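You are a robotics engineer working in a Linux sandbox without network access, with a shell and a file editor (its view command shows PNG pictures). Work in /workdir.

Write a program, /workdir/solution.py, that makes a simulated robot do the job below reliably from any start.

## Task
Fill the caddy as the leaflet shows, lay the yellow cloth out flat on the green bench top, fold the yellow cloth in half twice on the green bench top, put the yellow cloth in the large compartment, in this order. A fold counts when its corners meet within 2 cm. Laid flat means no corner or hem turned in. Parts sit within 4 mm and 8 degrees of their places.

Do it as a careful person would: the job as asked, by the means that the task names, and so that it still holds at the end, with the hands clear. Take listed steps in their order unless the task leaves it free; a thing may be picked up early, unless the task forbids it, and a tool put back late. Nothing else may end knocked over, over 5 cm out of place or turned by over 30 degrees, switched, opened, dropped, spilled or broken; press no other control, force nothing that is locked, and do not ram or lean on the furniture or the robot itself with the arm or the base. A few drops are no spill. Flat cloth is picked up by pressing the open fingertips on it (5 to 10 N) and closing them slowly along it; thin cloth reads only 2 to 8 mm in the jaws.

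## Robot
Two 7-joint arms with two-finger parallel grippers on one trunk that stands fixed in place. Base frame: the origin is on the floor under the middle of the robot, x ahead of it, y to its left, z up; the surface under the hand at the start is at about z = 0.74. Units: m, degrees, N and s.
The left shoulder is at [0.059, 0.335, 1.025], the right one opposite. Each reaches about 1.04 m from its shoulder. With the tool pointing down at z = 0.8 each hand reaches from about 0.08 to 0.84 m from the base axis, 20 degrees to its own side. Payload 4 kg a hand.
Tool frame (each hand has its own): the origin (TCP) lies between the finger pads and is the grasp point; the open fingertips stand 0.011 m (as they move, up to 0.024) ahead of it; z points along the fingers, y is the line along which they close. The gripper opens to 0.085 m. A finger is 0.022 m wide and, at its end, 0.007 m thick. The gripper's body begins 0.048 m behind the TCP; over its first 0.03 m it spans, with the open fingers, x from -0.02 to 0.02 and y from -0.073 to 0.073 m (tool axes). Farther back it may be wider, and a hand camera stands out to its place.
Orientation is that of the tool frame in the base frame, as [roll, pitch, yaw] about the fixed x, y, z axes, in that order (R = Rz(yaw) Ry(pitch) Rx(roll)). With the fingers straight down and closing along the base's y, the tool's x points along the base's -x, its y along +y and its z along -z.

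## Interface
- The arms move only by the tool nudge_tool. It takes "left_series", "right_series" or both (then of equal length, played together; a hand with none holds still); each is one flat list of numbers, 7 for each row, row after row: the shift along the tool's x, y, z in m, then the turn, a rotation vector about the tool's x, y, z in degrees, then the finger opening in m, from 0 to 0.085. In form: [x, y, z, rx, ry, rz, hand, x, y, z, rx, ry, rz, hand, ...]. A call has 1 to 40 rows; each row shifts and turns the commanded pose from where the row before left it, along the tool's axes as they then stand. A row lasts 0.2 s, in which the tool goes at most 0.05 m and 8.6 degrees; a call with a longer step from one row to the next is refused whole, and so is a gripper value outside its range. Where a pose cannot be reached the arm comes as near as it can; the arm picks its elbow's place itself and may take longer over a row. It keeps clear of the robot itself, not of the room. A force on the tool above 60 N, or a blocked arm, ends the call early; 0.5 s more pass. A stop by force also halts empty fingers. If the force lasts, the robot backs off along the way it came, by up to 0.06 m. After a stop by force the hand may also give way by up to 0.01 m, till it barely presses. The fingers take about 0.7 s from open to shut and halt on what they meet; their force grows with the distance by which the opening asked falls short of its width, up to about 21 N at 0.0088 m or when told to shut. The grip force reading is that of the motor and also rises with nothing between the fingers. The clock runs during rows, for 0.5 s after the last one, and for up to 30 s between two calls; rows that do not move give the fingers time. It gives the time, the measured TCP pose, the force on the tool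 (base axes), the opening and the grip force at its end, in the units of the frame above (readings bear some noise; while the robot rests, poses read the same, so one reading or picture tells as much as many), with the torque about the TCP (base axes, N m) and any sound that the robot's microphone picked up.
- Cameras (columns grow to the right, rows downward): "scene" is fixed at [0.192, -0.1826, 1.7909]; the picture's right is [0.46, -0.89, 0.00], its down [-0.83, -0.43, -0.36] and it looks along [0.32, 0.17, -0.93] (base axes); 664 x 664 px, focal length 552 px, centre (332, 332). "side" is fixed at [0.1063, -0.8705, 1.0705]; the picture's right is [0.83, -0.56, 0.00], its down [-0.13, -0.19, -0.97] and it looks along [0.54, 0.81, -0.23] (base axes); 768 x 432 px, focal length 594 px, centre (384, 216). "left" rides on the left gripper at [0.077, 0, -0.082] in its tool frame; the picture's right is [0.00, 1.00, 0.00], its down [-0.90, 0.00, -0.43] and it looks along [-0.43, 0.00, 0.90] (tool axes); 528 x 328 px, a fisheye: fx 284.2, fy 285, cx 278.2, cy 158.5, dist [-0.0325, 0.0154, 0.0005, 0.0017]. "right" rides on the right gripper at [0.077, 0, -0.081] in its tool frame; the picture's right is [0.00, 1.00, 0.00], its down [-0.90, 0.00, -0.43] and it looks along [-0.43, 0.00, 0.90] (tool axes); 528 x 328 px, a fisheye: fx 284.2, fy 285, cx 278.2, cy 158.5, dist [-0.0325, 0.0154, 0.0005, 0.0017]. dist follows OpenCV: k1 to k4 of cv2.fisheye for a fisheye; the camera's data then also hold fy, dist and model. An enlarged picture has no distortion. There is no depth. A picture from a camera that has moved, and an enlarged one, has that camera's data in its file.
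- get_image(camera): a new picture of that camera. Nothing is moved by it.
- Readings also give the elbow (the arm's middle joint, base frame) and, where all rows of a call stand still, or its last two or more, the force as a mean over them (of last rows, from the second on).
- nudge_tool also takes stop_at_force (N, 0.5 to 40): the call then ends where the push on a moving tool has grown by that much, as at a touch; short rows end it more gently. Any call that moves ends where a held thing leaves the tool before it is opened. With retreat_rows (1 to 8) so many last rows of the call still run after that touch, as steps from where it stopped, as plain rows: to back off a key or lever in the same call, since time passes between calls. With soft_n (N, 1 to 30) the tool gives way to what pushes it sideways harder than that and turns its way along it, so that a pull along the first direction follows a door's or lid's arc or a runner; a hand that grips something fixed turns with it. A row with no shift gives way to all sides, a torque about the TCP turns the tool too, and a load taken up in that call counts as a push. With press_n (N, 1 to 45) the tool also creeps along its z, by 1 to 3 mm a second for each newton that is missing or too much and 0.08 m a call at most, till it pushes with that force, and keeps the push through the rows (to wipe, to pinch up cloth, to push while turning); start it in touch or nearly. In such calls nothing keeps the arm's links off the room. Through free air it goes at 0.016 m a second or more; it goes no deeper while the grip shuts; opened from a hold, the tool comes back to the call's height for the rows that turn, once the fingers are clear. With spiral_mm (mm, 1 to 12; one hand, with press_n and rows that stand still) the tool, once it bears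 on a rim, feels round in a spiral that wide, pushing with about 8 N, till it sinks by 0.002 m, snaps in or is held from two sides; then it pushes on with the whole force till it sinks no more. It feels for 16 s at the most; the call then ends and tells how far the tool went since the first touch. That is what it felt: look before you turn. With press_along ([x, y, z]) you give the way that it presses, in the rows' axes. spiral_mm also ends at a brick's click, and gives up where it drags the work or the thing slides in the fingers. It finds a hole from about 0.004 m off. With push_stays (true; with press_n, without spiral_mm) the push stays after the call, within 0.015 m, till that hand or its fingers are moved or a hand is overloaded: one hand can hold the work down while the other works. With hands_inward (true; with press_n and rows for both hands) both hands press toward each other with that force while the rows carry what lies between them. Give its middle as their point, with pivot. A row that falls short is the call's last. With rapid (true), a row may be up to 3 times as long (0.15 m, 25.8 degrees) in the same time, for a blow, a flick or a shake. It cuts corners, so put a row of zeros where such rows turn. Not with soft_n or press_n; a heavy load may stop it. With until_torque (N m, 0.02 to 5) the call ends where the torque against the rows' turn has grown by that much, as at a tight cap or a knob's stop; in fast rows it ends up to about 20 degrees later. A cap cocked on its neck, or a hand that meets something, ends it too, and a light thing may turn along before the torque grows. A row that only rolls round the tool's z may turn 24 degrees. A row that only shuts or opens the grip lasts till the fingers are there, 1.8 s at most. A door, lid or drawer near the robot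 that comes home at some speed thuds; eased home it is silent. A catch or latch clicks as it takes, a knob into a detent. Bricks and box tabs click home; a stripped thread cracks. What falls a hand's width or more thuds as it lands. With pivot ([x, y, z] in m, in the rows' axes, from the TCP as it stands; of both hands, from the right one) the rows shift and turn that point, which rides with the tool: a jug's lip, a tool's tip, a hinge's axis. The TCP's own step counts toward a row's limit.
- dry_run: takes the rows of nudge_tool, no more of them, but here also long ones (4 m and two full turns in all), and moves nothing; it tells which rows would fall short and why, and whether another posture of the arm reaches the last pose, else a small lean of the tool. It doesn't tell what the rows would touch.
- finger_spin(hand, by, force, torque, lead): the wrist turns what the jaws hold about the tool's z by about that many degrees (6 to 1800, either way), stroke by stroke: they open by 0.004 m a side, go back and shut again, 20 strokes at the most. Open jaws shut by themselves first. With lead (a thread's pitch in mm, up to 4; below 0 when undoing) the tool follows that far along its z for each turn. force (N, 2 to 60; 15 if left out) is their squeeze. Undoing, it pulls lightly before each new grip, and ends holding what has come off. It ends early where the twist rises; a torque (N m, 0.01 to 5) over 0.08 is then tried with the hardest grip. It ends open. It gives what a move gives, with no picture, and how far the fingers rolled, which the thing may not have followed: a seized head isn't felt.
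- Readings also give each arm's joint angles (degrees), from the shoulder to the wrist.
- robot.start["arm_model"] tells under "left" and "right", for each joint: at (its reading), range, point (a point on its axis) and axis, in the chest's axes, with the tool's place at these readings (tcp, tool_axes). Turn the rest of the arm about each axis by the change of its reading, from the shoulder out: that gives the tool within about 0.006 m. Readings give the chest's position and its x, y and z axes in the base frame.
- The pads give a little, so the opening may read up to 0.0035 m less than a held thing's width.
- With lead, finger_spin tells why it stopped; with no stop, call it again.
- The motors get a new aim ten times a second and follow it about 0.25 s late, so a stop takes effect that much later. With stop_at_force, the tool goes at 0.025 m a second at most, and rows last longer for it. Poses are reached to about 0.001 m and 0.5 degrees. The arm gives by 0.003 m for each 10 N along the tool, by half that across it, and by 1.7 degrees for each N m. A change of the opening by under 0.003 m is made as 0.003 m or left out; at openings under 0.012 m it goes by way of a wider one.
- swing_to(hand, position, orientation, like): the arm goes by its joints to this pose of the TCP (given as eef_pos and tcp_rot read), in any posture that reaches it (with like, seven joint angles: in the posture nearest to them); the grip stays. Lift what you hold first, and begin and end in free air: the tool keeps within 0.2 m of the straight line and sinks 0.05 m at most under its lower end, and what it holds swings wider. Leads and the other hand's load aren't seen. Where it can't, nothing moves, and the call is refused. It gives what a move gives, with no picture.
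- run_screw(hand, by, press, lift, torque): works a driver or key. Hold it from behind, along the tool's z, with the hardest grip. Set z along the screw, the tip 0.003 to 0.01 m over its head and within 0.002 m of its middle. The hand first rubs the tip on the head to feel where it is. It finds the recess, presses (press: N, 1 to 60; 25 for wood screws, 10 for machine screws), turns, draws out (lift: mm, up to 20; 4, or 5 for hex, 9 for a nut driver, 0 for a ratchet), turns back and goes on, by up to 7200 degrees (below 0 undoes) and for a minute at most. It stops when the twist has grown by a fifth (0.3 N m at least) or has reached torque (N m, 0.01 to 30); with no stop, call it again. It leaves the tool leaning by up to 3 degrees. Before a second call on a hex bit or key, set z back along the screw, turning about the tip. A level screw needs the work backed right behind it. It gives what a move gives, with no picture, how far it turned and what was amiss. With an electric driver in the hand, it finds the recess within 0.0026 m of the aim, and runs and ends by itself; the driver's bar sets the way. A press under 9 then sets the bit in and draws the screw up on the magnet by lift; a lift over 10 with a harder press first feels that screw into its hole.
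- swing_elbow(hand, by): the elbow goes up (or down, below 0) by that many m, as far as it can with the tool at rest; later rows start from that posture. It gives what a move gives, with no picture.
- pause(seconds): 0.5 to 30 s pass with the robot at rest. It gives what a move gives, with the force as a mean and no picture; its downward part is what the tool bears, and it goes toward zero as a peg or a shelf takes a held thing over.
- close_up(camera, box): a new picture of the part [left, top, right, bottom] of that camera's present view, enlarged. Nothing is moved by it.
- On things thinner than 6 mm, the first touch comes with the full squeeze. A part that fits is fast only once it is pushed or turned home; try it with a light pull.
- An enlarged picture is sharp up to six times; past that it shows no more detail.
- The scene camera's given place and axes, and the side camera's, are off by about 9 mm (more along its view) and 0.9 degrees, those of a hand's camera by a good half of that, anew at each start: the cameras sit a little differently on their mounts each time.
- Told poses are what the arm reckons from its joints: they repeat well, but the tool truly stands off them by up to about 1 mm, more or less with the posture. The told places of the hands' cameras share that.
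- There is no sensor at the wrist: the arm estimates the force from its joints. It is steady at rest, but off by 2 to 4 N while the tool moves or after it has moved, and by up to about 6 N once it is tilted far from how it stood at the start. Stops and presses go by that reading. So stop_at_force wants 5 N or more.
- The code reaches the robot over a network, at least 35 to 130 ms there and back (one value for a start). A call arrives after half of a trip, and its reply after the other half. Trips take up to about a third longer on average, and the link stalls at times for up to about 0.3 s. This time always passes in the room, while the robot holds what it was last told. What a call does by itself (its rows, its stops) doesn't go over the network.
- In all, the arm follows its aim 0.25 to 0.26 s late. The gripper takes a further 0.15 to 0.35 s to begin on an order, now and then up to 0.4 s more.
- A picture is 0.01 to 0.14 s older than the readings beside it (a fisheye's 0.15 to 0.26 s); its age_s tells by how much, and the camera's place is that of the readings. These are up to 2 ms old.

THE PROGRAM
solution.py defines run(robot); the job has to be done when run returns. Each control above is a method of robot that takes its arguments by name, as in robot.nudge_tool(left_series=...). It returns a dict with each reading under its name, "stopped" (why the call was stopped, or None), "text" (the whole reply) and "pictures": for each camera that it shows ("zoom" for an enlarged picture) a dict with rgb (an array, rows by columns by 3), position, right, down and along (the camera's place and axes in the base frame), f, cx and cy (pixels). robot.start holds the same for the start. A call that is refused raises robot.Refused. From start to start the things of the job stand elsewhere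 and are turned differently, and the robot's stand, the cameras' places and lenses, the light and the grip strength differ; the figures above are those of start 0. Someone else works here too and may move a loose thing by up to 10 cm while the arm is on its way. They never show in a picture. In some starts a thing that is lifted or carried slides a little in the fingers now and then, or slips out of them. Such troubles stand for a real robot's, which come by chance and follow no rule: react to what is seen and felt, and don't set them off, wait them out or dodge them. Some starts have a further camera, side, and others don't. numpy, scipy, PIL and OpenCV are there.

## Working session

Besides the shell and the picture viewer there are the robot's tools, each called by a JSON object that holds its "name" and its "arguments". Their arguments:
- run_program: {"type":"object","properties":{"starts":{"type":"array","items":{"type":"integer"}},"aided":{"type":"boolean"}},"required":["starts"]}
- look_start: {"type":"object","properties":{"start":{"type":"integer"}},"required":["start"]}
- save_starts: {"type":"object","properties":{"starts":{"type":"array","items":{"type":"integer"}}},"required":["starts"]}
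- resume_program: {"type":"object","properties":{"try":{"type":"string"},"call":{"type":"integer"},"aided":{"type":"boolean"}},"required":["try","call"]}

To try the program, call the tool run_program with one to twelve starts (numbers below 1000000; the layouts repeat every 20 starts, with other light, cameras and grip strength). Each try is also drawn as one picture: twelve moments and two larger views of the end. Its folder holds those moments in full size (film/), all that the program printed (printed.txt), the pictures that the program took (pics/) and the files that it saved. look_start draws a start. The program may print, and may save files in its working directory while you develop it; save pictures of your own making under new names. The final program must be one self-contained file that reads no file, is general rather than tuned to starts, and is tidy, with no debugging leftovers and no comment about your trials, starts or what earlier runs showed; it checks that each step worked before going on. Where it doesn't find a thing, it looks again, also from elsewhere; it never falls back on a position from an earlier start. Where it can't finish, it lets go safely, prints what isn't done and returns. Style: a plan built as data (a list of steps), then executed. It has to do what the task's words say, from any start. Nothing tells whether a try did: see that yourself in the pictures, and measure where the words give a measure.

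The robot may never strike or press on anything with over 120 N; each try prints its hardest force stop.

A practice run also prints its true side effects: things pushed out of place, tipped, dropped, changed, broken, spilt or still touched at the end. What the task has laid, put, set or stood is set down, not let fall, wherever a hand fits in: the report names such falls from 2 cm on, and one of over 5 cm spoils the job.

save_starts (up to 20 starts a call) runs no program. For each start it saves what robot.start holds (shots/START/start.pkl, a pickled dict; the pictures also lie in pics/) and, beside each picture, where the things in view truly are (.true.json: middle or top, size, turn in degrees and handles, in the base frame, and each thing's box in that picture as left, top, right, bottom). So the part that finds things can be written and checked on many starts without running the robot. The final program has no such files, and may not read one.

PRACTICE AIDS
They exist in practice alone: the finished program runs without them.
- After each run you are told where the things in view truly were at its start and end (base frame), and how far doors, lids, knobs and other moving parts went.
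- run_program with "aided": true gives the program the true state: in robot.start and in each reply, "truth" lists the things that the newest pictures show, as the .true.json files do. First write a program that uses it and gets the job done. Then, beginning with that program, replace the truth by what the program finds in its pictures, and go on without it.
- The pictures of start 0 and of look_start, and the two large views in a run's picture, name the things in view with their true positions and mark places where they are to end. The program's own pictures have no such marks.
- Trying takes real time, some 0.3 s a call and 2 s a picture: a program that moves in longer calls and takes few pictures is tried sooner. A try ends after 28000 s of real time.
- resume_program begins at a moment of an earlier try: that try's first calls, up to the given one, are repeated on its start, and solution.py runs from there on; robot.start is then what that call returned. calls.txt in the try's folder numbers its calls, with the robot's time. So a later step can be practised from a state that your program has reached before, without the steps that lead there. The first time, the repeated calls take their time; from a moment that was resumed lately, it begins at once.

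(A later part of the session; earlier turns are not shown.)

View /workdir/my/a.png

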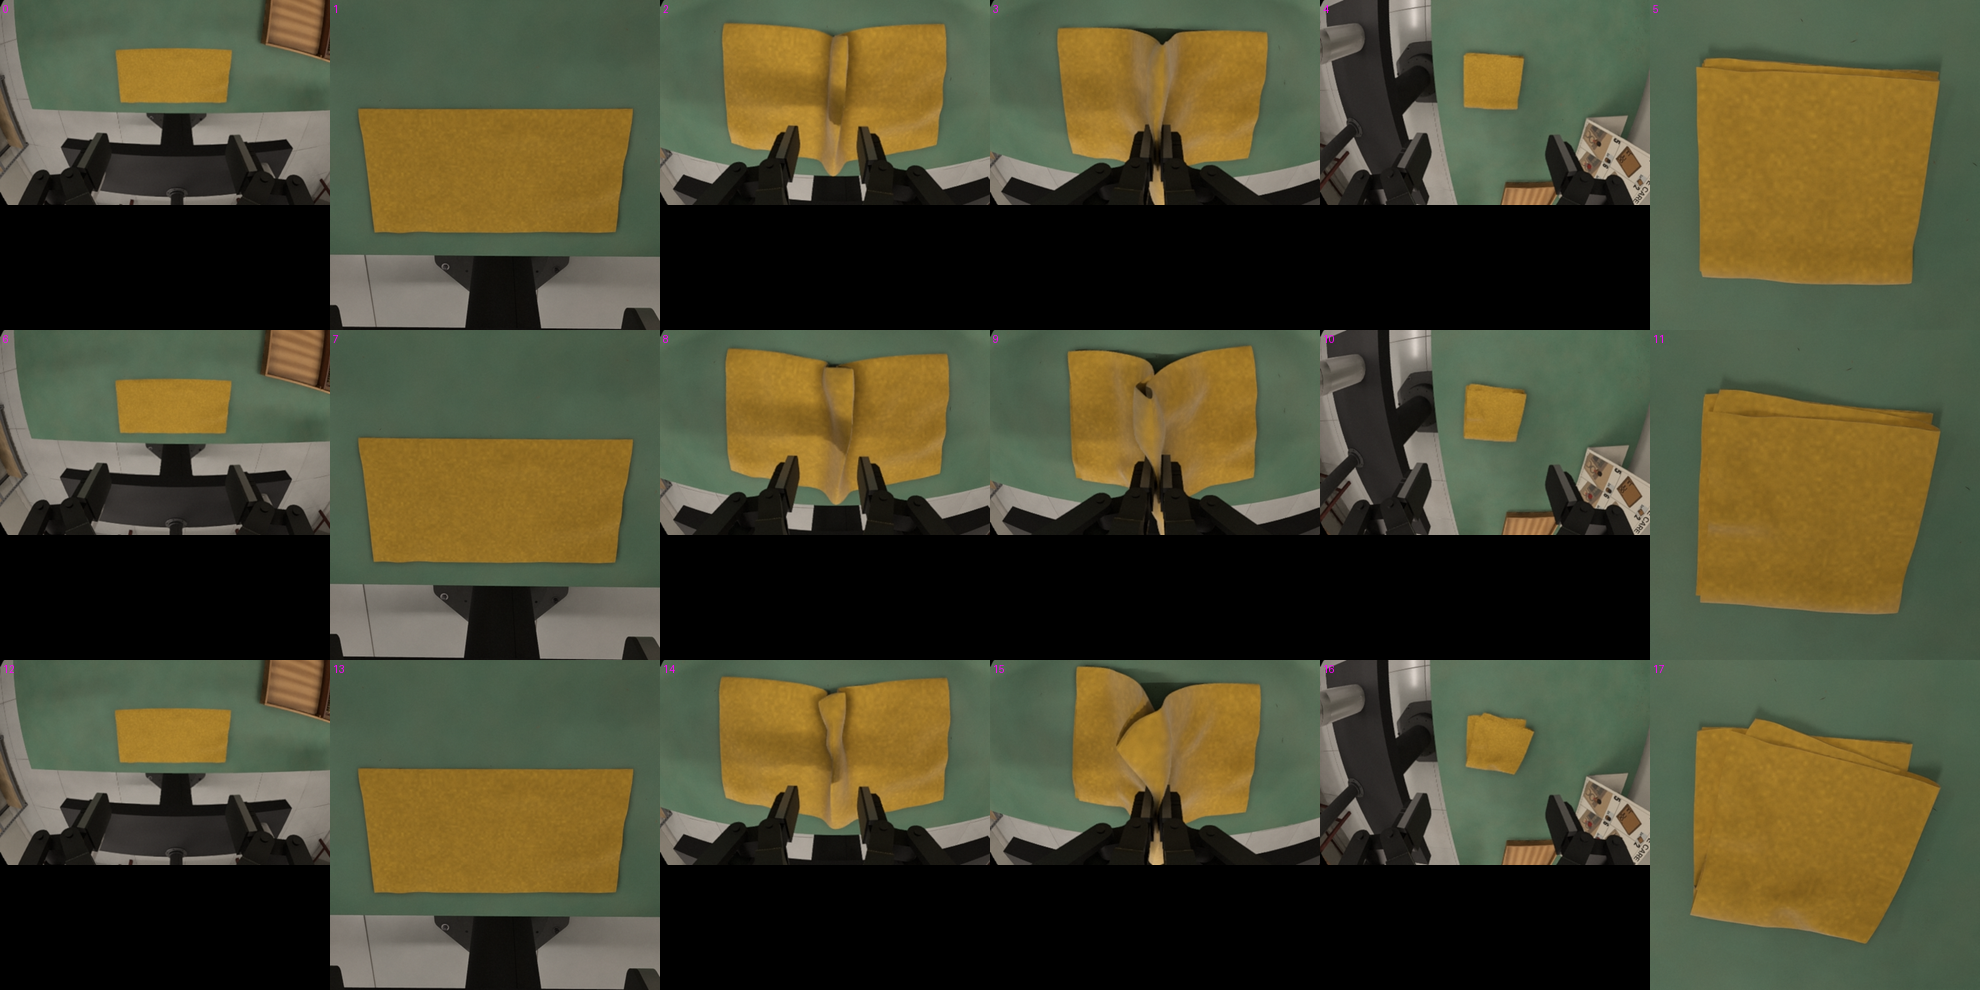

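```bash
cd /workdir/dev && wc -l src/*.py && cat src/80_cloth.py
```

```text
   468 src/10_motion.py
    81 src/20_camera.py
   211 src/30_sight.py
   305 src/40_things.py
   131 src/50_workplace.py
   109 src/55_handling.py
   163 src/58_retrieving.py
   219 src/60_filling.py
   129 src/70_sheet.py
   230 src/75_holds.py
   437 src/80_cloth.py
    72 src/90_plan.py
  2555 total
# ---------------------------------------------------------------- spreading, folding and stowing the cloth

TRAIL = Lay(0.36, 0.2, face=-1, course=(
    (0.418, 0, 0.378, 65, 90), (0.202, 0, 0.18, 40, 67), (0.018, 0, 0.01, 0, 20),
    (0.012, 0.021, 0.01, 0, 20), (0.005, -0.021, 0.01, 0, 20), (0, 0, 0.01, 0, 20)))
FETCH = Lay(0.26, 0.2, face=-1, hoist=True, course=((0.32, 0, 0.31, 65, 90), (0.15, 0, 0.13, 40, 67), (0, 0, 0.01, 0, 20)))
SPREAD = Lay(0.275, CLOTH_SIDE, face=-1, course=(
    (0.355, 0, 0.292, 65, 90), (0.275, 0, 0.255, 58, 86), (0.143, 0, 0.138, 40, 63), (0.03, 0, 0.008, 0, 12),
    (0.02, 0.035, 0.008, 0, 12), (0.008, -0.035, 0.008, 0, 12), (0, 0, 0.008, 0, 12)))
FIRST_FOLD = Lay(0.135, CLOTH_SIDE, hoist=True, course=(
    (0.235, 0, 0.153, 65, 90), (0.135, 0, 0.115, 58, 86), (0.062, 0, 0.068, 40, 76), (0, 0, 0.013, 0, 38)))
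STOW = Lay(0.18, 0.21, course=((0.3, 0, 0.06, 0, 35), (0.2, 0, 0.06, 0, 35), (0.1, 0, 0.045, 0, 30), (0, 0, 0.019, 0, 13)))
CORNER_GAP = CLOTH_SIDE - np.sqrt(2) * NIP_DEPTH
# For cloth in so many layers: the least and the most that its outline measures when it lies neatly.
NEAT = {1: ((0.284, 0.284), (0.306, 0.306)), 2: ((0.284, 0.141), (0.307, 0.156)), 4: ((0.143, 0.143), (0.1605, 0.158))}


def second_fold(edge):
    """The Lay that draws the doubled strip in over the bench's end, this far back, which combs its corners out."""
    return Lay(0.138, CLOTH_SIDE / 2, hoist=True, course=(
        (edge + 0.04, 0, 0.158, 65, 90), (edge + 0.04, 0, 0.07, 65, 90), (edge - 0.03, 0, 0.055, 55, 85),
        (edge - 0.14, 0, 0.03, 10, 45), (0, 0, 0.016, 0, 38)))


class Spoilt(Exception):
    """The cloth has to be laid out anew."""


class Folder:
    """Spreads the cloth, folds it and puts it into the caddy."""

    GOES = 60

    def __init__(self, place):
        self.place, self.rig, self.bench = place, place.rig, place.bench
        self.planner = Planner(place)
        self.dice = np.random.default_rng(0)
        self.home = self.find_home()
        self.where = Spot(self.bench.cloth.middle(self.home), 90.0)
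        self.views, self.sheet, self.layers = [], None, 0
        self.last = None                # the Move by which it was laid
        self.closed = None              # the way from its middle to the side or corner that its folds have closed
        self.hand = 0                   # 1 or -1, for the two mirror images in which it can lie folded twice
        self.misses = []                # where the fingers got no hold since it was laid
        self.wiped = []                 # the Lacks that were wiped since then

    def find_home(self):
        """The middle of the roomiest place on the bench that is handy for both arms."""
        grid = block(np.arange(0.35, 0.7, 0.01), np.arange(-0.2, 0.4, 0.01), [0.0])[:, :2]
        room = np.minimum(self.planner.room(grid), self.bench.inset(grid))
        return grid[np.argmin(length(grid - (0.5, 0.05)) + 3 * np.maximum(0.22 - room, 0))]

    # ---- looking

    def see(self, floor=BENCH):
        """The cloth as it lies now."""
        for shift in ((0.0, 0.0), (-0.06, 0.03), None):
            self.sheet = self.look(floor)
            if self.sheet is not None:
                note(self,self.sheet)
                return self.sheet
            if shift is not None:
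                self.place.survey(shift)
                self.where = replace(self.where, xy=self.bench.cloth.middle(self.home))
        raise Trouble("the cloth is not in sight")

    def look(self, floor):
        """The cloth, if it is about where it was, from as many views as it takes to see all its outline."""
        arm = self.rig.left if self.where.xy[1] > -0.05 else self.rig.right
        heading = min((self.where.yaw + 90, self.where.yaw - 90), key=lambda h: abs(wrap(h - arm.aim.heading)))
        views, target = [], self.where.xy
        for _ in range(4):
            views.append(self.place.look_at(arm, at_height(target, BENCH), 0.46, heading, None))
            sheet = self.outline(views, floor, 0.45, 0.002)
            if sheet is None:
                return None
            pixels = views[-1].project(at_height(sheet.line, floor))
            box = np.clip([pixels.min(0) - 16, pixels.max(0) + 16], 0, views[-1].rgb.shape[1::-1])
            views[-1:] = [self.place.eyes[arm].look(box.ravel()), views[-1]]
            self.where = sheet.spot
            if not len(sheet.unseen):
                break
            target = (sheet.spot.xy + sheet.unseen.mean(0)) / 2
        self.views = views
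        return self.outline(views, floor, 0.26, 0.001)

    def outline(self, views, floor, reach, cell):
        chart = Chart(views, floor + 0.003, self.where.xy, reach, cell)
        lines = chart.outlines(is_yellow(chart))
        return Sheet(chart, lines[0]) if lines and area(lines[0]) > 0.004 else None

    def has_moved(self, sheet, arms):
        """Whether the hands' cameras show the cloth anywhere else than where it was seen."""
        chart = Chart([self.place.eyes[arm].look(None) for arm in arms], BENCH + 0.003, self.where.xy, 0.3, 0.002)
        gaps = sheet.patch.gap(chart.points)
        astray = (is_green(chart) & (gaps < -0.007)) | (is_yellow(chart) & (gaps > 0.03))
        log('  astray',int(astray.sum()*4))
        return astray.sum() * chart.cell ** 2 > 0.0006

    # ---- handling

    def come_over(self, holds, opening):
        """Brings the hands over their Nips."""
        for arm in set(self.place.arms) - {hold.arm for hold in holds}:
            self.place.park(arm)
        sheet, self.sheet = self.sheet, None
        for hold in sorted(holds, key=lambda hold: length(hold.arm.aim.pos[:2] - self.where.xy)):
            self.place.reach(hold.arm, hold.on_bench(0.06, opening), opening=opening, speed=0.24, still=2)
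        if self.layers and self.has_moved(sheet, [hold.arm for hold in holds]):
            raise Mishap("it is not where it was")

    def stroke(self, holds, openings):
        """Presses the fingertips down and runs them through these openings."""
        self.rig.move({hold.arm: [hold.on_bench(0.006, openings[0])] for hold in holds}, speed=0.15)
        asked = [openings[0]] * 3 + list(openings) + [openings[-1]] * 2
        reached = [openings[0]] * 5 + list(openings)
        self.rig.play({hold.arm: [(hold.on_bench(0.006, now), next_) for now, next_ in zip(reached, asked)]
                       for hold in holds}, press_n=holds[0].nip.press)

    @staticmethod
    def holding(move):
        return all(hold.nip.wad[0] < hold.arm.width < hold.nip.wad[1] for hold in move.holds)

    def run(self, *keys, **options):
        """Runs the hands through key poses; returns why they stopped, or None."""
        return self.rig.move({arm: [poses[arm] for poses in keys] for arm in keys[0]}, short=True, **options)

    def shake_off(self, poses, **options):
        """Takes the hands to poses, also where cloth leaves the fingers on the way."""
        for _ in range(3):
            if not let_slip(self.run(poses, **options)):
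                break

    def carry(self, move, keys, **options):
        """Runs the held cloth through key poses."""
        stopped = self.run(*keys, **options)
        if not self.holding(move):
            raise Mishap("it slipped out of the fingers")
        if stopped or any(length(arm.pose.pos - pose.pos) > 0.02 for arm, pose in keys[-1].items()):
            self.planner.barred.append(move)
            log('STOPPED',stopped,[round(length(arm.pose.pos-pose.pos),3) for arm,pose in keys[-1].items()])
            raise Mishap("the hands did not get through with it")

    def pinch(self, move, height):
        """Pinches the cloth up under the hands and lifts it a little."""
        span = move.holds[0].nip.span
        self.stroke(move.holds, np.linspace(span, 0.0, int(span / 0.0065) + 2))
        w=[h.arm.width for h in move.holds]
        self.rig.play({hold.arm: [(hold.arm.aim.shifted(0.001 * min(row, 6) * UP), 0.0) for row in range(1, 9)]
                       for hold in move.holds})
        v=[h.arm.width for h in move.holds]
        if self.holding(move):
            self.run(move.over_nips(height), speed=0.1)
        log('  lifted',w,v,[h.arm.width for h in move.holds])
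        if not self.holding(move):
            self.misses += [hold.nip.point for hold in move.holds if hold.arm.width < hold.nip.wad[0]]
            self.let_go(move)
            raise Mishap("the fingers did not get hold of it")

    def let_go(self, move, low=0.012, high=0.1):
        """Lets go of the cloth where it was taken up."""
        self.shake_off(move.over_nips(low), speed=0.1)
        self.rig.grip({hold.arm: 0.03 for hold in move.holds}, 3)
        self.shake_off(move.over_nips(high))

    def put_back(self, move):
        """Sets what the hands still hold down in the middle of the bench."""
        shift = self.home - np.mean([hold.nip.point for hold in move.holds], 0)
        move = replace(move, holds=[replace(hold, nip=replace(hold.nip, point=hold.nip.point + shift, floor=0.0))
                                    for hold in move.holds])
        self.where = replace(self.where, xy=self.home)
        self.last, self.misses, self.wiped = None, [], []
        self.shake_off({hold.arm: hold.arm.aim.at(max(hold.arm.aim.pos[2], BENCH + 0.09)) for hold in move.holds})
        self.shake_off(move.approach()[0])
        self.let_go(move)

    def tauten(self, move, gap):
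        """Draws the hands apart till the cloth is taut, to this gap at most; returns the Move with the gap reached."""
        stopped = self.run(replace(move, gap=gap).poses(move.lay.course[0]), speed=0.03, stop_at_force=6)
        tips = [hold.arm.pose.pos + fingertip(0.0) * hold.arm.pose.axes[:, 2] for hold in move.holds]
        log('  taut',bool(stopped),round(move.gap,3),round(length(tips[0]-tips[1]),3))
        return replace(move, gap=min(length(tips[0] - tips[1]) - 0.004 * bool(stopped), gap))

    def release(self, move):
        """Opens the leaning fingers so that the lower one stays where it is, and draws them away."""
        lay = move.lay
        rise = 0.55 * toward(lay.course[-1][-1])[1]
        steps = list(zip((0, 0, 0.008, 0.016, 0.024), (0.008, 0.016, 0.024, 0.024, 0.024)))
        self.rig.play({hold.arm: [(hold.arm.aim.shifted(rise * now * UP), asked) for now, asked in steps]
                       for hold in move.holds})
        for stage in lay.parting:
            self.shake_off(move.poses(stage, 0.024), speed=0.1)
        self.where = Spot(move.lane.place([lay.hang / 2 - 0.01, 0.0]), move.lane.yaw + 90 * (lay.width > lay.hang))
        self.last, self.misses, self.wiped = move, [], []

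    def perform(self, move, gap=0.0):
        """Takes the cloth up, draws it out to a gap, lays it along its lane and lets go of it."""
        log('move',[(h.arm.side,h.facing,h.pitch,h.nip.point.round(3).tolist()) for h in move.holds],round(move.gap,3),move.lane.xy,round(move.lane.yaw),'face',move.lay.face)
        MOVES.append((len(SHOTS),[(h.nip.point,h.nip.inward) for h in move.holds],move.lane.xy,move.lane.yaw))
        self.come_over(move.holds, move.holds[0].nip.span)
        self.transfer(move, gap)

    def transfer(self, move, gap=0.0):
        """Performs a Move with the hands already over its Nips."""
        postures = {hold.arm: hold.arm.joints for hold in move.holds}
        if len(postures)==1: self.rig.gets_through(move.keys())
        if not self.planner.feasible(move, postures) or (len(postures) > 1 and not self.rig.gets_through(move.keys())):
            self.planner.barred.append(move)
            raise Mishap("the arms stand awkwardly")
        self.pinch(move, 0.05)
        try:
            self.carry(move, [*move.approach(), move.poses(move.lay.course[0])], speed=0.15, still=2)
            drawn = self.tauten(move, gap) if gap > move.gap + 0.002 else move
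            self.carry(drawn, [drawn.poses(stage) for stage in move.lay.course[1:]], speed=0.1, still=1)
            log('  laid',[h.arm.width for h in move.holds],*[h.arm.force.round() for h in move.holds])
        except Mishap:
            self.put_back(move)
            raise
        self.release(drawn)

    # ---- spreading

    def missed(self, nip):
        """How often the fingers have got no hold about there."""
        return sum(length(nip.point - point) < 0.025 for point in self.misses)

    @staticmethod
    def pairs(sheet):
        """Pairs of Nips worth lifting the cloth by: (worth, left Nip, right Nip, gap to draw them out to)."""
        for one, other in itertools.permutations(sheet.corners, 2):
            chord = one.tip - other.tip
            body = unit(-across(chord))
            if (sheet.line.mean(0) - one.tip) @ body > 0 and 0.17 < length(chord) < CLOTH_SIDE + 0.008:
                square = min(one.inward @ unit(body - unit(chord)), other.inward @ unit(body + unit(chord)))
                worth = one.trust * other.trust * np.exp(square - 1)
                yield worth, Nip.at_corner(one, -45), Nip.at_corner(other, 45), CORNER_GAP + 0.003
        for corner, way in itertools.product(sheet.corners, (1, -1)):
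            run = min(sheet.straight(corner, way) - 0.02, 0.25)
            if run > 0.16:
                nips = (Nip.at_corner(corner, -45 * way), Nip.at_hem(*sheet.hem_point(corner, way, run)))
                yield (0.12 * corner.trust * run / CLOTH_SIDE, *nips[::way], 0.0)

    def hang_out(self, sheet):
        """Lifts the cloth by two promising places and lays it out again; tells whether there are any."""
        pairs = [(worth * 0.3 ** (self.missed(left) + self.missed(right)), left, right, gap)
                 for worth, left, right, gap in self.pairs(sheet)]
        options = [(worth * weight * self.dice.uniform(0.75, 1.0), face, *rest) for worth, *rest in pairs
                   for face, weight in ((-1, 1.0), (1, 0.3 if sheet.cover > 0.8 else 0.65)) if worth > 0.04]
        for worth, face, left, right, gap in sorted(options, key=lambda option: -option[0])[:10]:
            span = min(length(left.point - right.point), CORNER_GAP)
            move = self.planner.move_home((left, right), span, replace(SPREAD, face=face), self.home)
            if move is not None:
                log('pair',round(worth,2),'hem' if gap==0 else '')
                self.perform(move, gap)
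                return True
            log('  no move for',round(worth,2),face)
        return False

    def toss(self, sheet):
        """Lifts the cloth by one of its likeliest corners and trails it over the bench."""
        corners = sorted(sheet.corners, key=lambda corner: corner.angle - 100 * corner.trust + self.dice.uniform(0, 30)
                         + 40 * self.missed(Nip.at_corner(corner)))
        for corner, face in itertools.product(corners if len(self.misses) < 4 else [], (-1, 1)):
            nip = Nip.at_corner(corner)
            if self.missed(nip):
                nip = replace(nip, point=nip.point + 0.008 * nip.inward, span=0.06, roll=5)
            move = self.planner.move_home((nip,), 0.0, replace(TRAIL, face=face), self.home)
            if move is not None:
                log('toss',round(corner.angle),round(corner.trust,2))
                return self.perform(move)
        self.fetch(sheet)

    def fetch(self, sheet):
        """Lifts the cloth wherever a hand can, on the bench or in the large compartment, and trails it over the bench."""
        points = sheet.chart.points[::10, ::10].reshape(-1, 2)
        inside = self.bench.compartment_room(points)
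        ease = np.minimum(np.maximum(inside, self.planner.room(points)) - 0.04, -sheet.patch.gap(points))
        for k in np.argsort(-ease * self.dice.uniform(0.5, 1.0, len(ease)))[:min(12, np.sum(ease > 0.005))]:
            floor = CADDY_FLOOR - BENCH if inside[k] > 0 else 0.0
            nip = Nip(points[k], toward(self.dice.uniform(0, 360)), span=0.06, still=0.0, floor=floor)
            move = self.planner.move_home((nip,), 0.0, FETCH, self.home)
            if move is not None:
                log('fetch')
                return self.perform(move)
        raise Trouble("no hand can take the cloth up")

    def wipe(self, lacks):
        """Strokes the cloth out toward one or two Lacks, which flattens ridges and what is turned up there."""
        for choice in [*itertools.combinations(lacks, 2), *itertools.combinations(lacks, 1)]:
            nips = [Nip(lack.point + min(0.058 + lack.depth, 0.082) * lack.inward, lack.inward, span=0.084, roll=-2, press=7)
                    for lack in choice]
            for crew in self.planner.crews(nips, 0.05)[:1]:
                holds = [hold for hold, _ in crew]
                log('wipe',[(h.arm.side,h.pitch,h.nip.point.round(3).tolist()) for h in holds])
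                MOVES.append((len(SHOTS),[(h.nip.point,h.nip.inward) for h in holds],holds[0].nip.point,0))
                self.wiped += choice
                self.come_over(holds, 0.0)
                self.stroke(holds, np.linspace(0.0, 0.084, 11))
                self.shake_off({hold.arm: hold.on_bench(0.06, 0.084) for hold in holds})
                return True
        return False

    def worth_wiping(self, lack):
        """Whether what lacks lies on top, and has given way to every stroke so far."""
        before = [other.depth for other in self.wiped if length(other.point - lack.point) < 0.05]
        return lack.ruffled and lack.depth < min([0.055, *before]) - 0.004

    def spread(self):
        covers, self.layers, self.wiped = [], 0, []
        for go in range(self.GOES):
            try:
                sheet = self.see()
                allowed = min(0.007 + 0.0002 * go, 0.012)
                lacks = [lack for lack in sheet.lacks((CLOTH_SIDE, CLOTH_SIDE)) if lack.depth > allowed]
                log('  lacks',[(int(l.depth*1000),'R'*int(l.ruffled)) for l in lacks[:5]])
                if not lacks:
                    return
                if sheet.cover > 0.8 and len(self.wiped) < 6 and self.wipe(list(filter(self.worth_wiping, lacks))[:3]):
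                    continue
                covers.append(sheet.cover)
                stuck = len(covers) > 2 and max(covers[-2:]) < min(covers[-3] + 0.05, 0.75)
                if stuck or sheet.cover < 0.33 or not self.hang_out(sheet):
                    covers = []
                    self.toss(sheet)
            except Mishap as mishap:
                print(f"cloth: {mishap}")
                log('MISHAP',mishap)
                self.place.retire()
        raise Trouble("the cloth does not come to lie flat")

    # ---- folding

    def expect(self, layers, floor=BENCH, shear=0.0):
        """Looks at the cloth, which should lie neatly in so many layers, but for a share of `shear`."""
        sheet = self.sheet if self.sheet is not None else self.see(floor)
        least, most = NEAT[layers]
        lack = sheet.lacks(CLOTH_SIDE * np.array({1: (1, 1), 2: (1, 0.5), 4: (0.5, 0.5)}[layers]))[0].depth
        fill = area(sheet.line) / sheet.size.prod()
        log('expect',layers,(sheet.size*1000).round(),'lack',round(lack*1000),'fill %.3f'%fill)
        if np.any(sheet.size < least) or np.any(sheet.size * (1 - shear) > most) or lack > 0.0125 or fill < 0.93 - shear:
            raise Spoilt("it does not lie as it should")
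        self.layers = layers
        return sheet

    def fold_once(self):
        """Pinches the flat cloth up along its middle with both hands and lays it down doubled."""
        spot, gap, options = self.expect(1).spot, CLOTH_SIDE - 0.037, []
        for trail in (toward(spot.yaw + turn) for turn in (0, 90, 180, 270)):
            nips = [Nip.at_crease(spot.xy + side * gap / 2 * across(trail), trail, 0.0009, 11) for side in (1, -1)]
            move = self.planner.move_home(nips, gap * 1.023, FIRST_FOLD, self.home)
            if move is not None:
                curled_below = self.last is not None and trail @ toward(self.last.lane.yaw) > -0.5
                options.append((sum(abs(hold.pitch) for hold in move.holds) + abs(wrap(move.lane.yaw - bearing(trail))) / 10
                                + 15 * curled_below + self.dice.uniform(0, 5), move))
        if not options:
            raise Spoilt("the hands cannot reach its middle")
        move = min(options, key=lambda option: option[0])[1]
        log('fold 1 along last trail',self.last and round(move.holds[0].nip.inward@toward(self.last.lane.yaw),1))
        self.perform(move)
        self.closed = -toward(move.lane.yaw)
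        self.expect(2)

    def combing_lanes(self, holds):
        """Lanes that run in from the bench's left end, with room for the folded cloth and for towing it off."""
        end, lanes = self.bench.left_end(), []
        for edge, aside in itertools.product(np.arange(0.26, 0.6, 0.04), np.arange(-0.26, 0.2, 0.03)):
            lane = replace(end, xy=end.place([-edge, aside]))
            swept = lane.place(block(np.linspace(-0.06, edge - 0.11, 8), (-0.075, 0.075), [0.0]))
            room = min(self.planner.room(swept).min(), self.bench.inset(swept).min())
            crowded = max(0.06 - room, 0) + max(0.2 - self.bench.caddy.gap(lane.xy, CADDY_SIZE), 0) / 4
            if room > 0.015 and holds[0].arm is self.rig.left:
                turn = abs(wrap(lane.yaw - bearing(holds[0].nip.inward)))
                cost = length(lane.xy - (0.45, 0.12)) + 4 * crowded + turn / 1000 + self.dice.uniform(0, 0.02)
                lanes.append((cost, second_fold(edge), lane))
        return sorted(lanes, key=lambda lane: lane[0])[:16]

    def crease(self, hold):
        """Pinches a ridge up and lets it down again."""
        move = Move((hold,), 0.0, FIRST_FOLD, self.where)
        self.come_over([hold], hold.nip.span)
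        self.pinch(move, 0.04)
        self.let_go(move, 0.006, 0.05)

    def fold_again(self):
        """Pinches the doubled cloth up at its middle with one hand and lays it down doubled again.

        A pinch there would get the upper layer only, so a ridge is first raised at the fold, where the layers are one.
        """
        sheet = self.expect(2)
        spot, spine = sheet.spot, toward(sheet.spot.yaw + 90)
        spine *= np.sign(spine @ self.closed) * (sheet.size[1] / 2 - 0.012)
        for trail in sorted((toward(spot.yaw + turn) for turn in (0, 180)), key=lambda way: -way[1]):
            move = self.planner.move((Nip.at_crease(spot.xy, trail, 0.003, 7),), 0.0, self.combing_lanes)
            if move is not None:
                log('fold 2')
                hold = move.holds[0]
                self.crease(replace(hold, nip=Nip.at_crease(spot.xy + spine, trail, 0.003, 9)))
                self.rig.go(hold.arm, hold.on_bench(0.05, hold.nip.span), opening=hold.nip.span)
                self.transfer(move)
                self.hand = np.sign(cross2(trail, self.closed))
                self.closed = toward(move.lane.yaw + 135 * self.hand)
                self.expect(4)
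                return
        raise Spoilt("the hand cannot reach its middle")

    # ---- stowing

    def towing_lanes(self, holds):
        """Lanes along the large compartment's diagonals to which the cloth can be towed."""
        caddy, start, lanes = self.bench.caddy, holds[0].nip.point, []
        middle = caddy.place(COMPARTMENT[0])
        for turn, skew in itertools.product((45, 135, 225, 315), (0, 7, -7, 14, -14)):
            yaw = caddy.yaw + turn + skew
            lane = Spot(middle - 0.08 * toward(yaw), yaw)
            head = lane.place(STOW.course[0][:2])
            path = np.vstack([np.linspace(start, head, 10), np.linspace(head, middle, 5)])
            room = min(self.bench.leaflet.gap(path).min() - 0.04, self.bench.inset(path).min())
            bend = abs(wrap(bearing(start - head) - yaw))
            if room > 0.02 and bend < 100:
                lanes.append((bend / 200 + abs(skew) / 80 + 6 * max(0.1 - room, 0), STOW, lane))
        return lanes

    def stow(self):
        """Takes the folded cloth by its closed corner and tows it over the wall into the large compartment."""
        sheet = self.expect(4)
        self.place.sight_caddy()
        inward = min((toward(sheet.spot.yaw + turn) for turn in (45, 135, 225, 315)), key=lambda way: way @ self.closed)
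        tip = sheet.spot.place(np.sign(sheet.spot.local(sheet.spot.xy - inward)) * sheet.size / 2)
        tip += inward * np.min((sheet.line - tip) @ inward)
        nip = Nip(tip + 0.03 * inward, inward, slant=9 * self.hand, span=0.041, wad=(0.0009, 0.012), press=9)
        move = self.planner.move((nip,), 0.0, self.towing_lanes, Tow)
        if move is None:
            raise Spoilt("no hand can tow it to the caddy")
        self.perform(move)
        self.expect(4, CADDY_FLOOR, 0.04)
        if self.bench.compartment_room(self.outline(self.views, CADDY_TOP, 0.2, 0.002).line).min() < -0.004:
            raise Spoilt("it does not lie within the compartment")
```

```bash
cd /workdir/dev && cat e40.py e41.py && cat src/90_plan.py && cat build.sh && cat dbg.py
```

```text
def fold2(robot,F,span,press,inset,lift,height,mid,opening=0.044,pics=True):
    place,rig=F.place,F.rig
    sheet=F.sheet or F.see(); spot, spine = sheet.spot, toward(sheet.spot.yaw + 90)
    spine *= np.sign(spine @ F.closed)
    for trail in sorted((toward(spot.yaw + turn) for turn in (0, 180)), key=lambda way: -way[1]):
        move=F.planner.move((Nip.at_crease(spot.xy+spine*(sheet.size[1]/2-mid), trail, 0.0009, 4),),0.0,F.combing_lanes)
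        if move: break
    h=move.holds[0]; arm=h.arm
    first=replace(h,nip=replace(h.nip,point=spot.xy+spine*(sheet.size[1]/2-inset),span=span,press=press))
    place.park(rig.other(arm)); place.reach(arm,first.on_bench(0.06,span),opening=span,speed=0.24)
    F.stroke([first],np.linspace(span,0,int(span/0.0065)+2)); w=[arm.width]
    rig.play({arm:[(arm.aim.shifted(0.001*min(r,6)*UP),0.0) for r in range(1,9)]}); w.append(arm.width)
    if lift: rig.go(arm,first.on_bench(lift),speed=0.1); w.append(arm.width); F.shake_off({arm:first.on_bench(0.006)},speed=0.1)
    rig.grip({arm:0.03},3); F.shake_off({arm:first.on_bench(0.06,0.03)}); rig.go(arm,h.on_bench(0.06,opening),opening=opening,still=2)
    if pics: zs(robot,'ridge',arm.side)
    if height:
        rig.go(arm,h.on_bench(height,opening),speed=0.1)
        ops=list(np.linspace(opening,0,8)); rig.play({arm:[(h.on_bench(height,now),nx) for now,nx in zip([opening]*2+ops,ops+[0,0])]})
    else:
        F.stroke([h],np.linspace(opening,0,8)); rig.play({arm:[(arm.aim.shifted(0.001*min(r,6)*UP),0.0) for r in range(1,9)]})
    v=[arm.width]; F.run(move.over_nips(0.05),speed=0.1); v.append(arm.width)
    if pics: robot.get_image(camera=arm.side)
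    log('TRIAL',span,press,inset,lift,height,mid,np.round(np.array(w)*1000,1),np.round(np.array(v)*1000,1))
    F.run(*move.approach(),move.poses(move.lay.course[0]),speed=0.15,still=2)
    F.run(*map(move.poses,move.lay.course[1:]),speed=0.1,still=1)
    F.release(move); F.see(); zs(robot,'F2',None)
    F.hand = np.sign(cross2(trail, F.closed)); F.closed = toward(move.lane.yaw + 135 * F.hand)
@exp
def run(robot):
    place=prep(robot,'46'); F=Folder(place); k=variant()
    F.where=Spot(np.array([0.44,0.017]),90.0); F.layers=2; F.closed=np.array([1.0,0])
    fold2(robot,F,*PLANS[k])
PLANS=[(0.084,7,0.025,0,0.012,0.073),(0.084,7,0.025,0.035,0.007,0.073),(0.07,7,0.025,0,0,0.073)]
# ---------------------------------------------------------------- the plan

class Job:
    """The robot at its bench, with the helpers that the steps of the plan call on."""

    def __init__(self, robot):
        self.place = Workplace(robot)

    @cached_property
    def filler(self):
        return Filler(self.place)

    @cached_property
    def folder(self):
        return Folder(self.place)


@dataclass(frozen=True)
class Step:
    name: str
    act: Callable
    goes: int = 1           # how often it is tried in a row


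LAY_FLAT = Step("lay the cloth out flat", lambda job: job.folder.spread())
PLAN = [
    Step("look over the bench", lambda job: job.place.get_ready(), goes=2),
    *(Step(f"put the {part.name} in its place", lambda job, part=part: job.filler.fit(part)) for part in PARTS),
    LAY_FLAT,
    Step("fold the cloth in half", lambda job: job.folder.fold_once(), goes=4),
    Step("fold the cloth in half again", lambda job: job.folder.fold_again(), goes=4),
    Step("put the cloth in the large compartment", lambda job: job.folder.stow(), goes=6),
    Step("take the hands clear", lambda job: job.place.retire()),
]
FRESH_STARTS = 3


def carry_out(job, step):
    for _ in range(step.goes):
        try:
            return step.act(job)
        except Mishap as mishap:
            print(f"{step.name}: {mishap}")
            log('MISHAP',step.name,mishap)
            job.place.retire()
    raise Trouble("it went amiss time and again")


def run(robot):
    robot=Spy(robot)
    job, index, fresh_starts = Job(robot), 0, 0
    try:
        while index < len(PLAN):
            try:
                log('STEP',PLAN[index].name,robot.n)
                carry_out(job, PLAN[index])
                index += 1
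            except Spoilt as reason:
                print(f"{PLAN[index].name}: {reason}")
                log('SPOILT',reason)
                fresh_starts += 1
                if fresh_starts > FRESH_STARTS:
                    raise Trouble("the cloth came out wrong time and again") from reason
                index = PLAN.index(LAY_FLAT)
        log('DONE')
    except (Trouble, robot.Refused) as trouble:
        log('TROUBLE',trouble)
        print(f"Stopped: {trouble}. Not done: " + "; ".join(step.name for step in PLAN[index:]))
        job.place.retire()
    except Exception:
        import traceback; log(traceback.format_exc())
    finally: save_shots()
#!/bin/bash
# usage: build.sh [experiment.py]  -> /workdir/solution.py
cd /workdir/dev
first=1; : > lib.py
for f in src/*.py; do [ $first = 1 ] || printf '\n\n' >> lib.py; first=0; cat $f >> lib.py; done
if [ -n "$1" ]; then cat lib.py dbg.py $@ > ../solution.py; else cp lib.py ../solution.py; fi
python3 -c "import ast;ast.parse(open('/workdir/solution.py').read())"


# ---- development helpers
import pickle, time
np.set_printoptions(precision=4, suppress=True, linewidth=220)
SHOTS = []
LOG = open('log.txt', 'w')
def log(*a):
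    print('[%.0f]' % LAST.get('clock', 0), *a, file=LOG, flush=True)
LAST = {}
CAP = 1700
class Spy:
    def __init__(s, robot):
        s.robot = robot; s.start = robot.start; s.Refused = robot.Refused; s.n = 0; s.verbose = False
        LAST.update(robot.start)
    def __getattr__(s, name):
        def f(**kw):
            r = getattr(s.robot, name)(**kw); s.n += 1
            LAST.update(r)
            if LAST['clock']>CAP: raise RuntimeError('time cap')
            if name in ('get_image', 'close_up'):
                SHOTS.append(dict(n=s.n, cam=kw['camera'], pic=list(r['pictures'].values())[0], truth=r.get('truth'),
                                  read={k: v for k, v in LAST.items() if k not in ('pictures', 'text', 'truth', 'arm_model')}))
            if r.get('stopped') or any('sound' in k or 'heard' in k for k in r):
                if s.verbose or 'changed by as much' not in str(r.get('stopped')):
                    log('  !', s.n, name, str(r.get('stopped'))[:150], {k: v for k, v in r.items() if 'sound' in k or 'heard' in k})
            return r
        return f
def truth(name):
    for t in LAST.get('truth') or []:
        if name in t['name']: return t
def show(arm, tag=''):
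    log(tag, arm.side, 'pos', arm.pose.pos, 'h %.1f' % arm.pose.heading, 'err', ((arm.pose.pos - arm.aim.pos) * 1000).round(1), 'F', arm.force, 'w', arm.width, 'q', np.degrees(arm.joints).round())
def save_shots():
    pickle.dump(SHOTS, open('shots.pkl', 'wb'))
NAMES={'divider':'divider','cream brush':'cream shoe brush','black brush':'black shoe brush','dauber':'round dauber','red tin':'red wax tin'}
def tr(p): return truth(NAMES[p.name])
def off(p,s):
    t=tr(p)
    return t and ((s.local(t['centre'])*1000).round(1).tolist(),0 if p.round else round(float(wrap(s.yaw-t['yaw'],180)),1))
def offc(s):
    t=truth('wooden caddy')
    return t and ((s.local(t['centre'])*1000).round(1).tolist(),round(float(wrap(s.yaw-t['yaw'])),2))
def inhand(g):
    t=tr(g.part)
    return t and (((np.array(t['centre'])-g.arm.pose.pos)@g.arm.pose.axes-g.solid(np.array([0,0,g.part.size[2]/2])))*1000).round(1).tolist()+[t.get('tilt')]
def cloth(robot,tag,cam='scene'):
    if cam: robot.get_image(camera=cam)
    t=truth('cloth')
    if t is None: log(tag,'not seen'); return None
    c=np.array(t['own_corners']); d=[int(round(1000*length(c[i]-c[j]))) for i,j in ((0,1),(1,2),(2,3),(3,0),(0,2),(1,3))]
    log(tag,t['own_corners'],'open',t['lies_open'],'top',t['top_z'],'d',d)
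    return c
def overhead(rig,arm,c,d=0.36,box=MIDDLE_BOX):
    for h in (20,60,100,0,140):
      for pitch in (0,10,20):
        p=viewing_pose(at_height(c,0.74),d,arm.sign*h,pitch)
        if arm.posture(p) is not None:
            rig.travel(arm,p,0.86,still=3,opening=0.085); rig.robot.close_up(camera=arm.side,box=list(box)); return
def variant():
    try:
        n=int(open('/workdir/dev/counter').read())
        try: open('/workdir/dev/counter','w').write(str(n+1))
        except Exception as e: log('no write',e)
        return n
    except Exception as e: log('no read',e); return 0
MOVES=[]; SHEETS=[]; CHANGES=[]
def note(f,s):
    t=truth('cloth'); c=np.array(t['own_corners']) if t else np.zeros((4,3))
    log('SEE',len(SHEETS),'cover %.2f size %s lacks %s'%(s.cover,(s.size*1000).round(),[int(1000*l.depth) for l in s.lacks((CLOTH_SIDE,CLOTH_SIDE))[:4]]),'UNSEEN'*(len(s.unseen)>0),'| open',t and t['lies_open'],'top',t and t['top_z'],'d',*[int(round(1000*length(c[i]-c[j]))) for i,j in ((0,1),(1,2),(2,3),(3,0),(0,2),(1,3))])
    SHEETS.append(dict(n=len(SHOTS),call=f.rig.robot.n,line=s.line,corner=s.chart.corner,cell=s.chart.cell,tint=np.float16(s.chart.tint),seen=s.chart.seen,truth=t,corners=[(k.tip,k.inward,k.trust) for k in s.corners]))
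def save_shots():
    pickle.dump(SHOTS, open('shots.pkl', 'wb')); pickle.dump((SHEETS,MOVES),open('sheets.pkl','wb')); pickle.dump(CHANGES,open('changes.pkl','wb'))
def prep(robot,key):
    """Workplace for a resumed run, cached under key"""
    import os
    f='/workdir/dev/cache/place_%s.pkl'%key; place=Workplace(robot)
    if os.path.exists(f):
        eyes,state=pickle.load(open(f,'rb'))
        for arm,eye in place.eyes.items(): eye.mount,eye.green=eyes[arm.side]
        def patch(d):
            p=Patch.__new__(Patch); p.chart=Chart.__new__(Chart); p.chart.__dict__.update(d[0]); p.gaps=d[1]; return p
        b=place.bench=Bench.__new__(Bench); b.size,b.reach=state['size'],state['reach']; b.top=Spot(*state['top']); b.caddy=Spot(*state['caddy'])
        b.leaflet,b.cloth=patch(state['leaflet']),patch(state['cloth']); b.spots={}; b.seated=list(PARTS)
        for arm in place.arms: arm.room=b.hand_room
    else:
        place.get_ready(); b=place.bench; b.spots={}
        pickle.dump(({a.side:(e.mount,e.green) for a,e in place.eyes.items()},dict(size=b.size,reach=b.reach,top=(b.top.xy,b.top.yaw),caddy=(b.caddy.xy,b.caddy.yaw),leaflet=(b.leaflet.chart.__dict__,b.leaflet.gaps),cloth=(b.cloth.chart.__dict__,b.cloth.gaps))),open(f,'wb'))
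    return place
def zs(robot,tag,cam='scene'):
    if cam: robot.get_image(camera=cam)
    t=truth('cloth'); c=np.array(t['own_corners'])
    log(tag,'z',[int(round((v[2]-BENCH)*1000)) for v in c],'d',*[int(round(1000*length(c[i]-c[j]))) for i,j in ((0,1),(1,2),(2,3),(3,0),(0,2),(1,3))],'open',t['lies_open'],'top',t['top_z'],'call',robot.n)
    return c
def exp(f):
    def run(robot):
        robot=Spy(robot)
        try: f(robot)
        except Exception:
            import traceback; log(traceback.format_exc())
        finally: save_shots()
    return run
def watch(place,arm,target,heading,dist=0.3,pitches=(62,55,48,40)):
    for pitch in pitches:
        for turn in (0,10,-10,20,-20,35,-35,50,-50):
            p=viewing_pose(np.array(target),dist,heading+turn,pitch)
            if arm.posture(p) is not None and p.pos[2]>BENCH+0.04 and any(map(arm.can_run,arm.routes(p,CRUISE))):
                place.reach(arm,p,opening=0.085,still=2); log('watch',pitch,turn); return
    log('no watch')
def peek(place,arm,p,r=0.1):
    v=View({**CAMERA_AXES,'position':CAMERA_PLACE,'rgb':np.zeros((328,528,3)),'f':284,'cx':278,'cy':158,'model':'fisheye','dist':[-0.0325,0.0154,0.0005,0.0017]})
    q=(np.array(p)-arm.pose.pos)@arm.pose.axes; u=v.project(q); k=r*284/length(q-CAMERA_PLACE)
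    place.rig.robot.close_up(camera=arm.side,box=[float(x) for x in np.clip((u[0]-k,u[1]-k*0.7,u[0]+k,u[1]+k*0.7),0,(528,328,528,328))])
```

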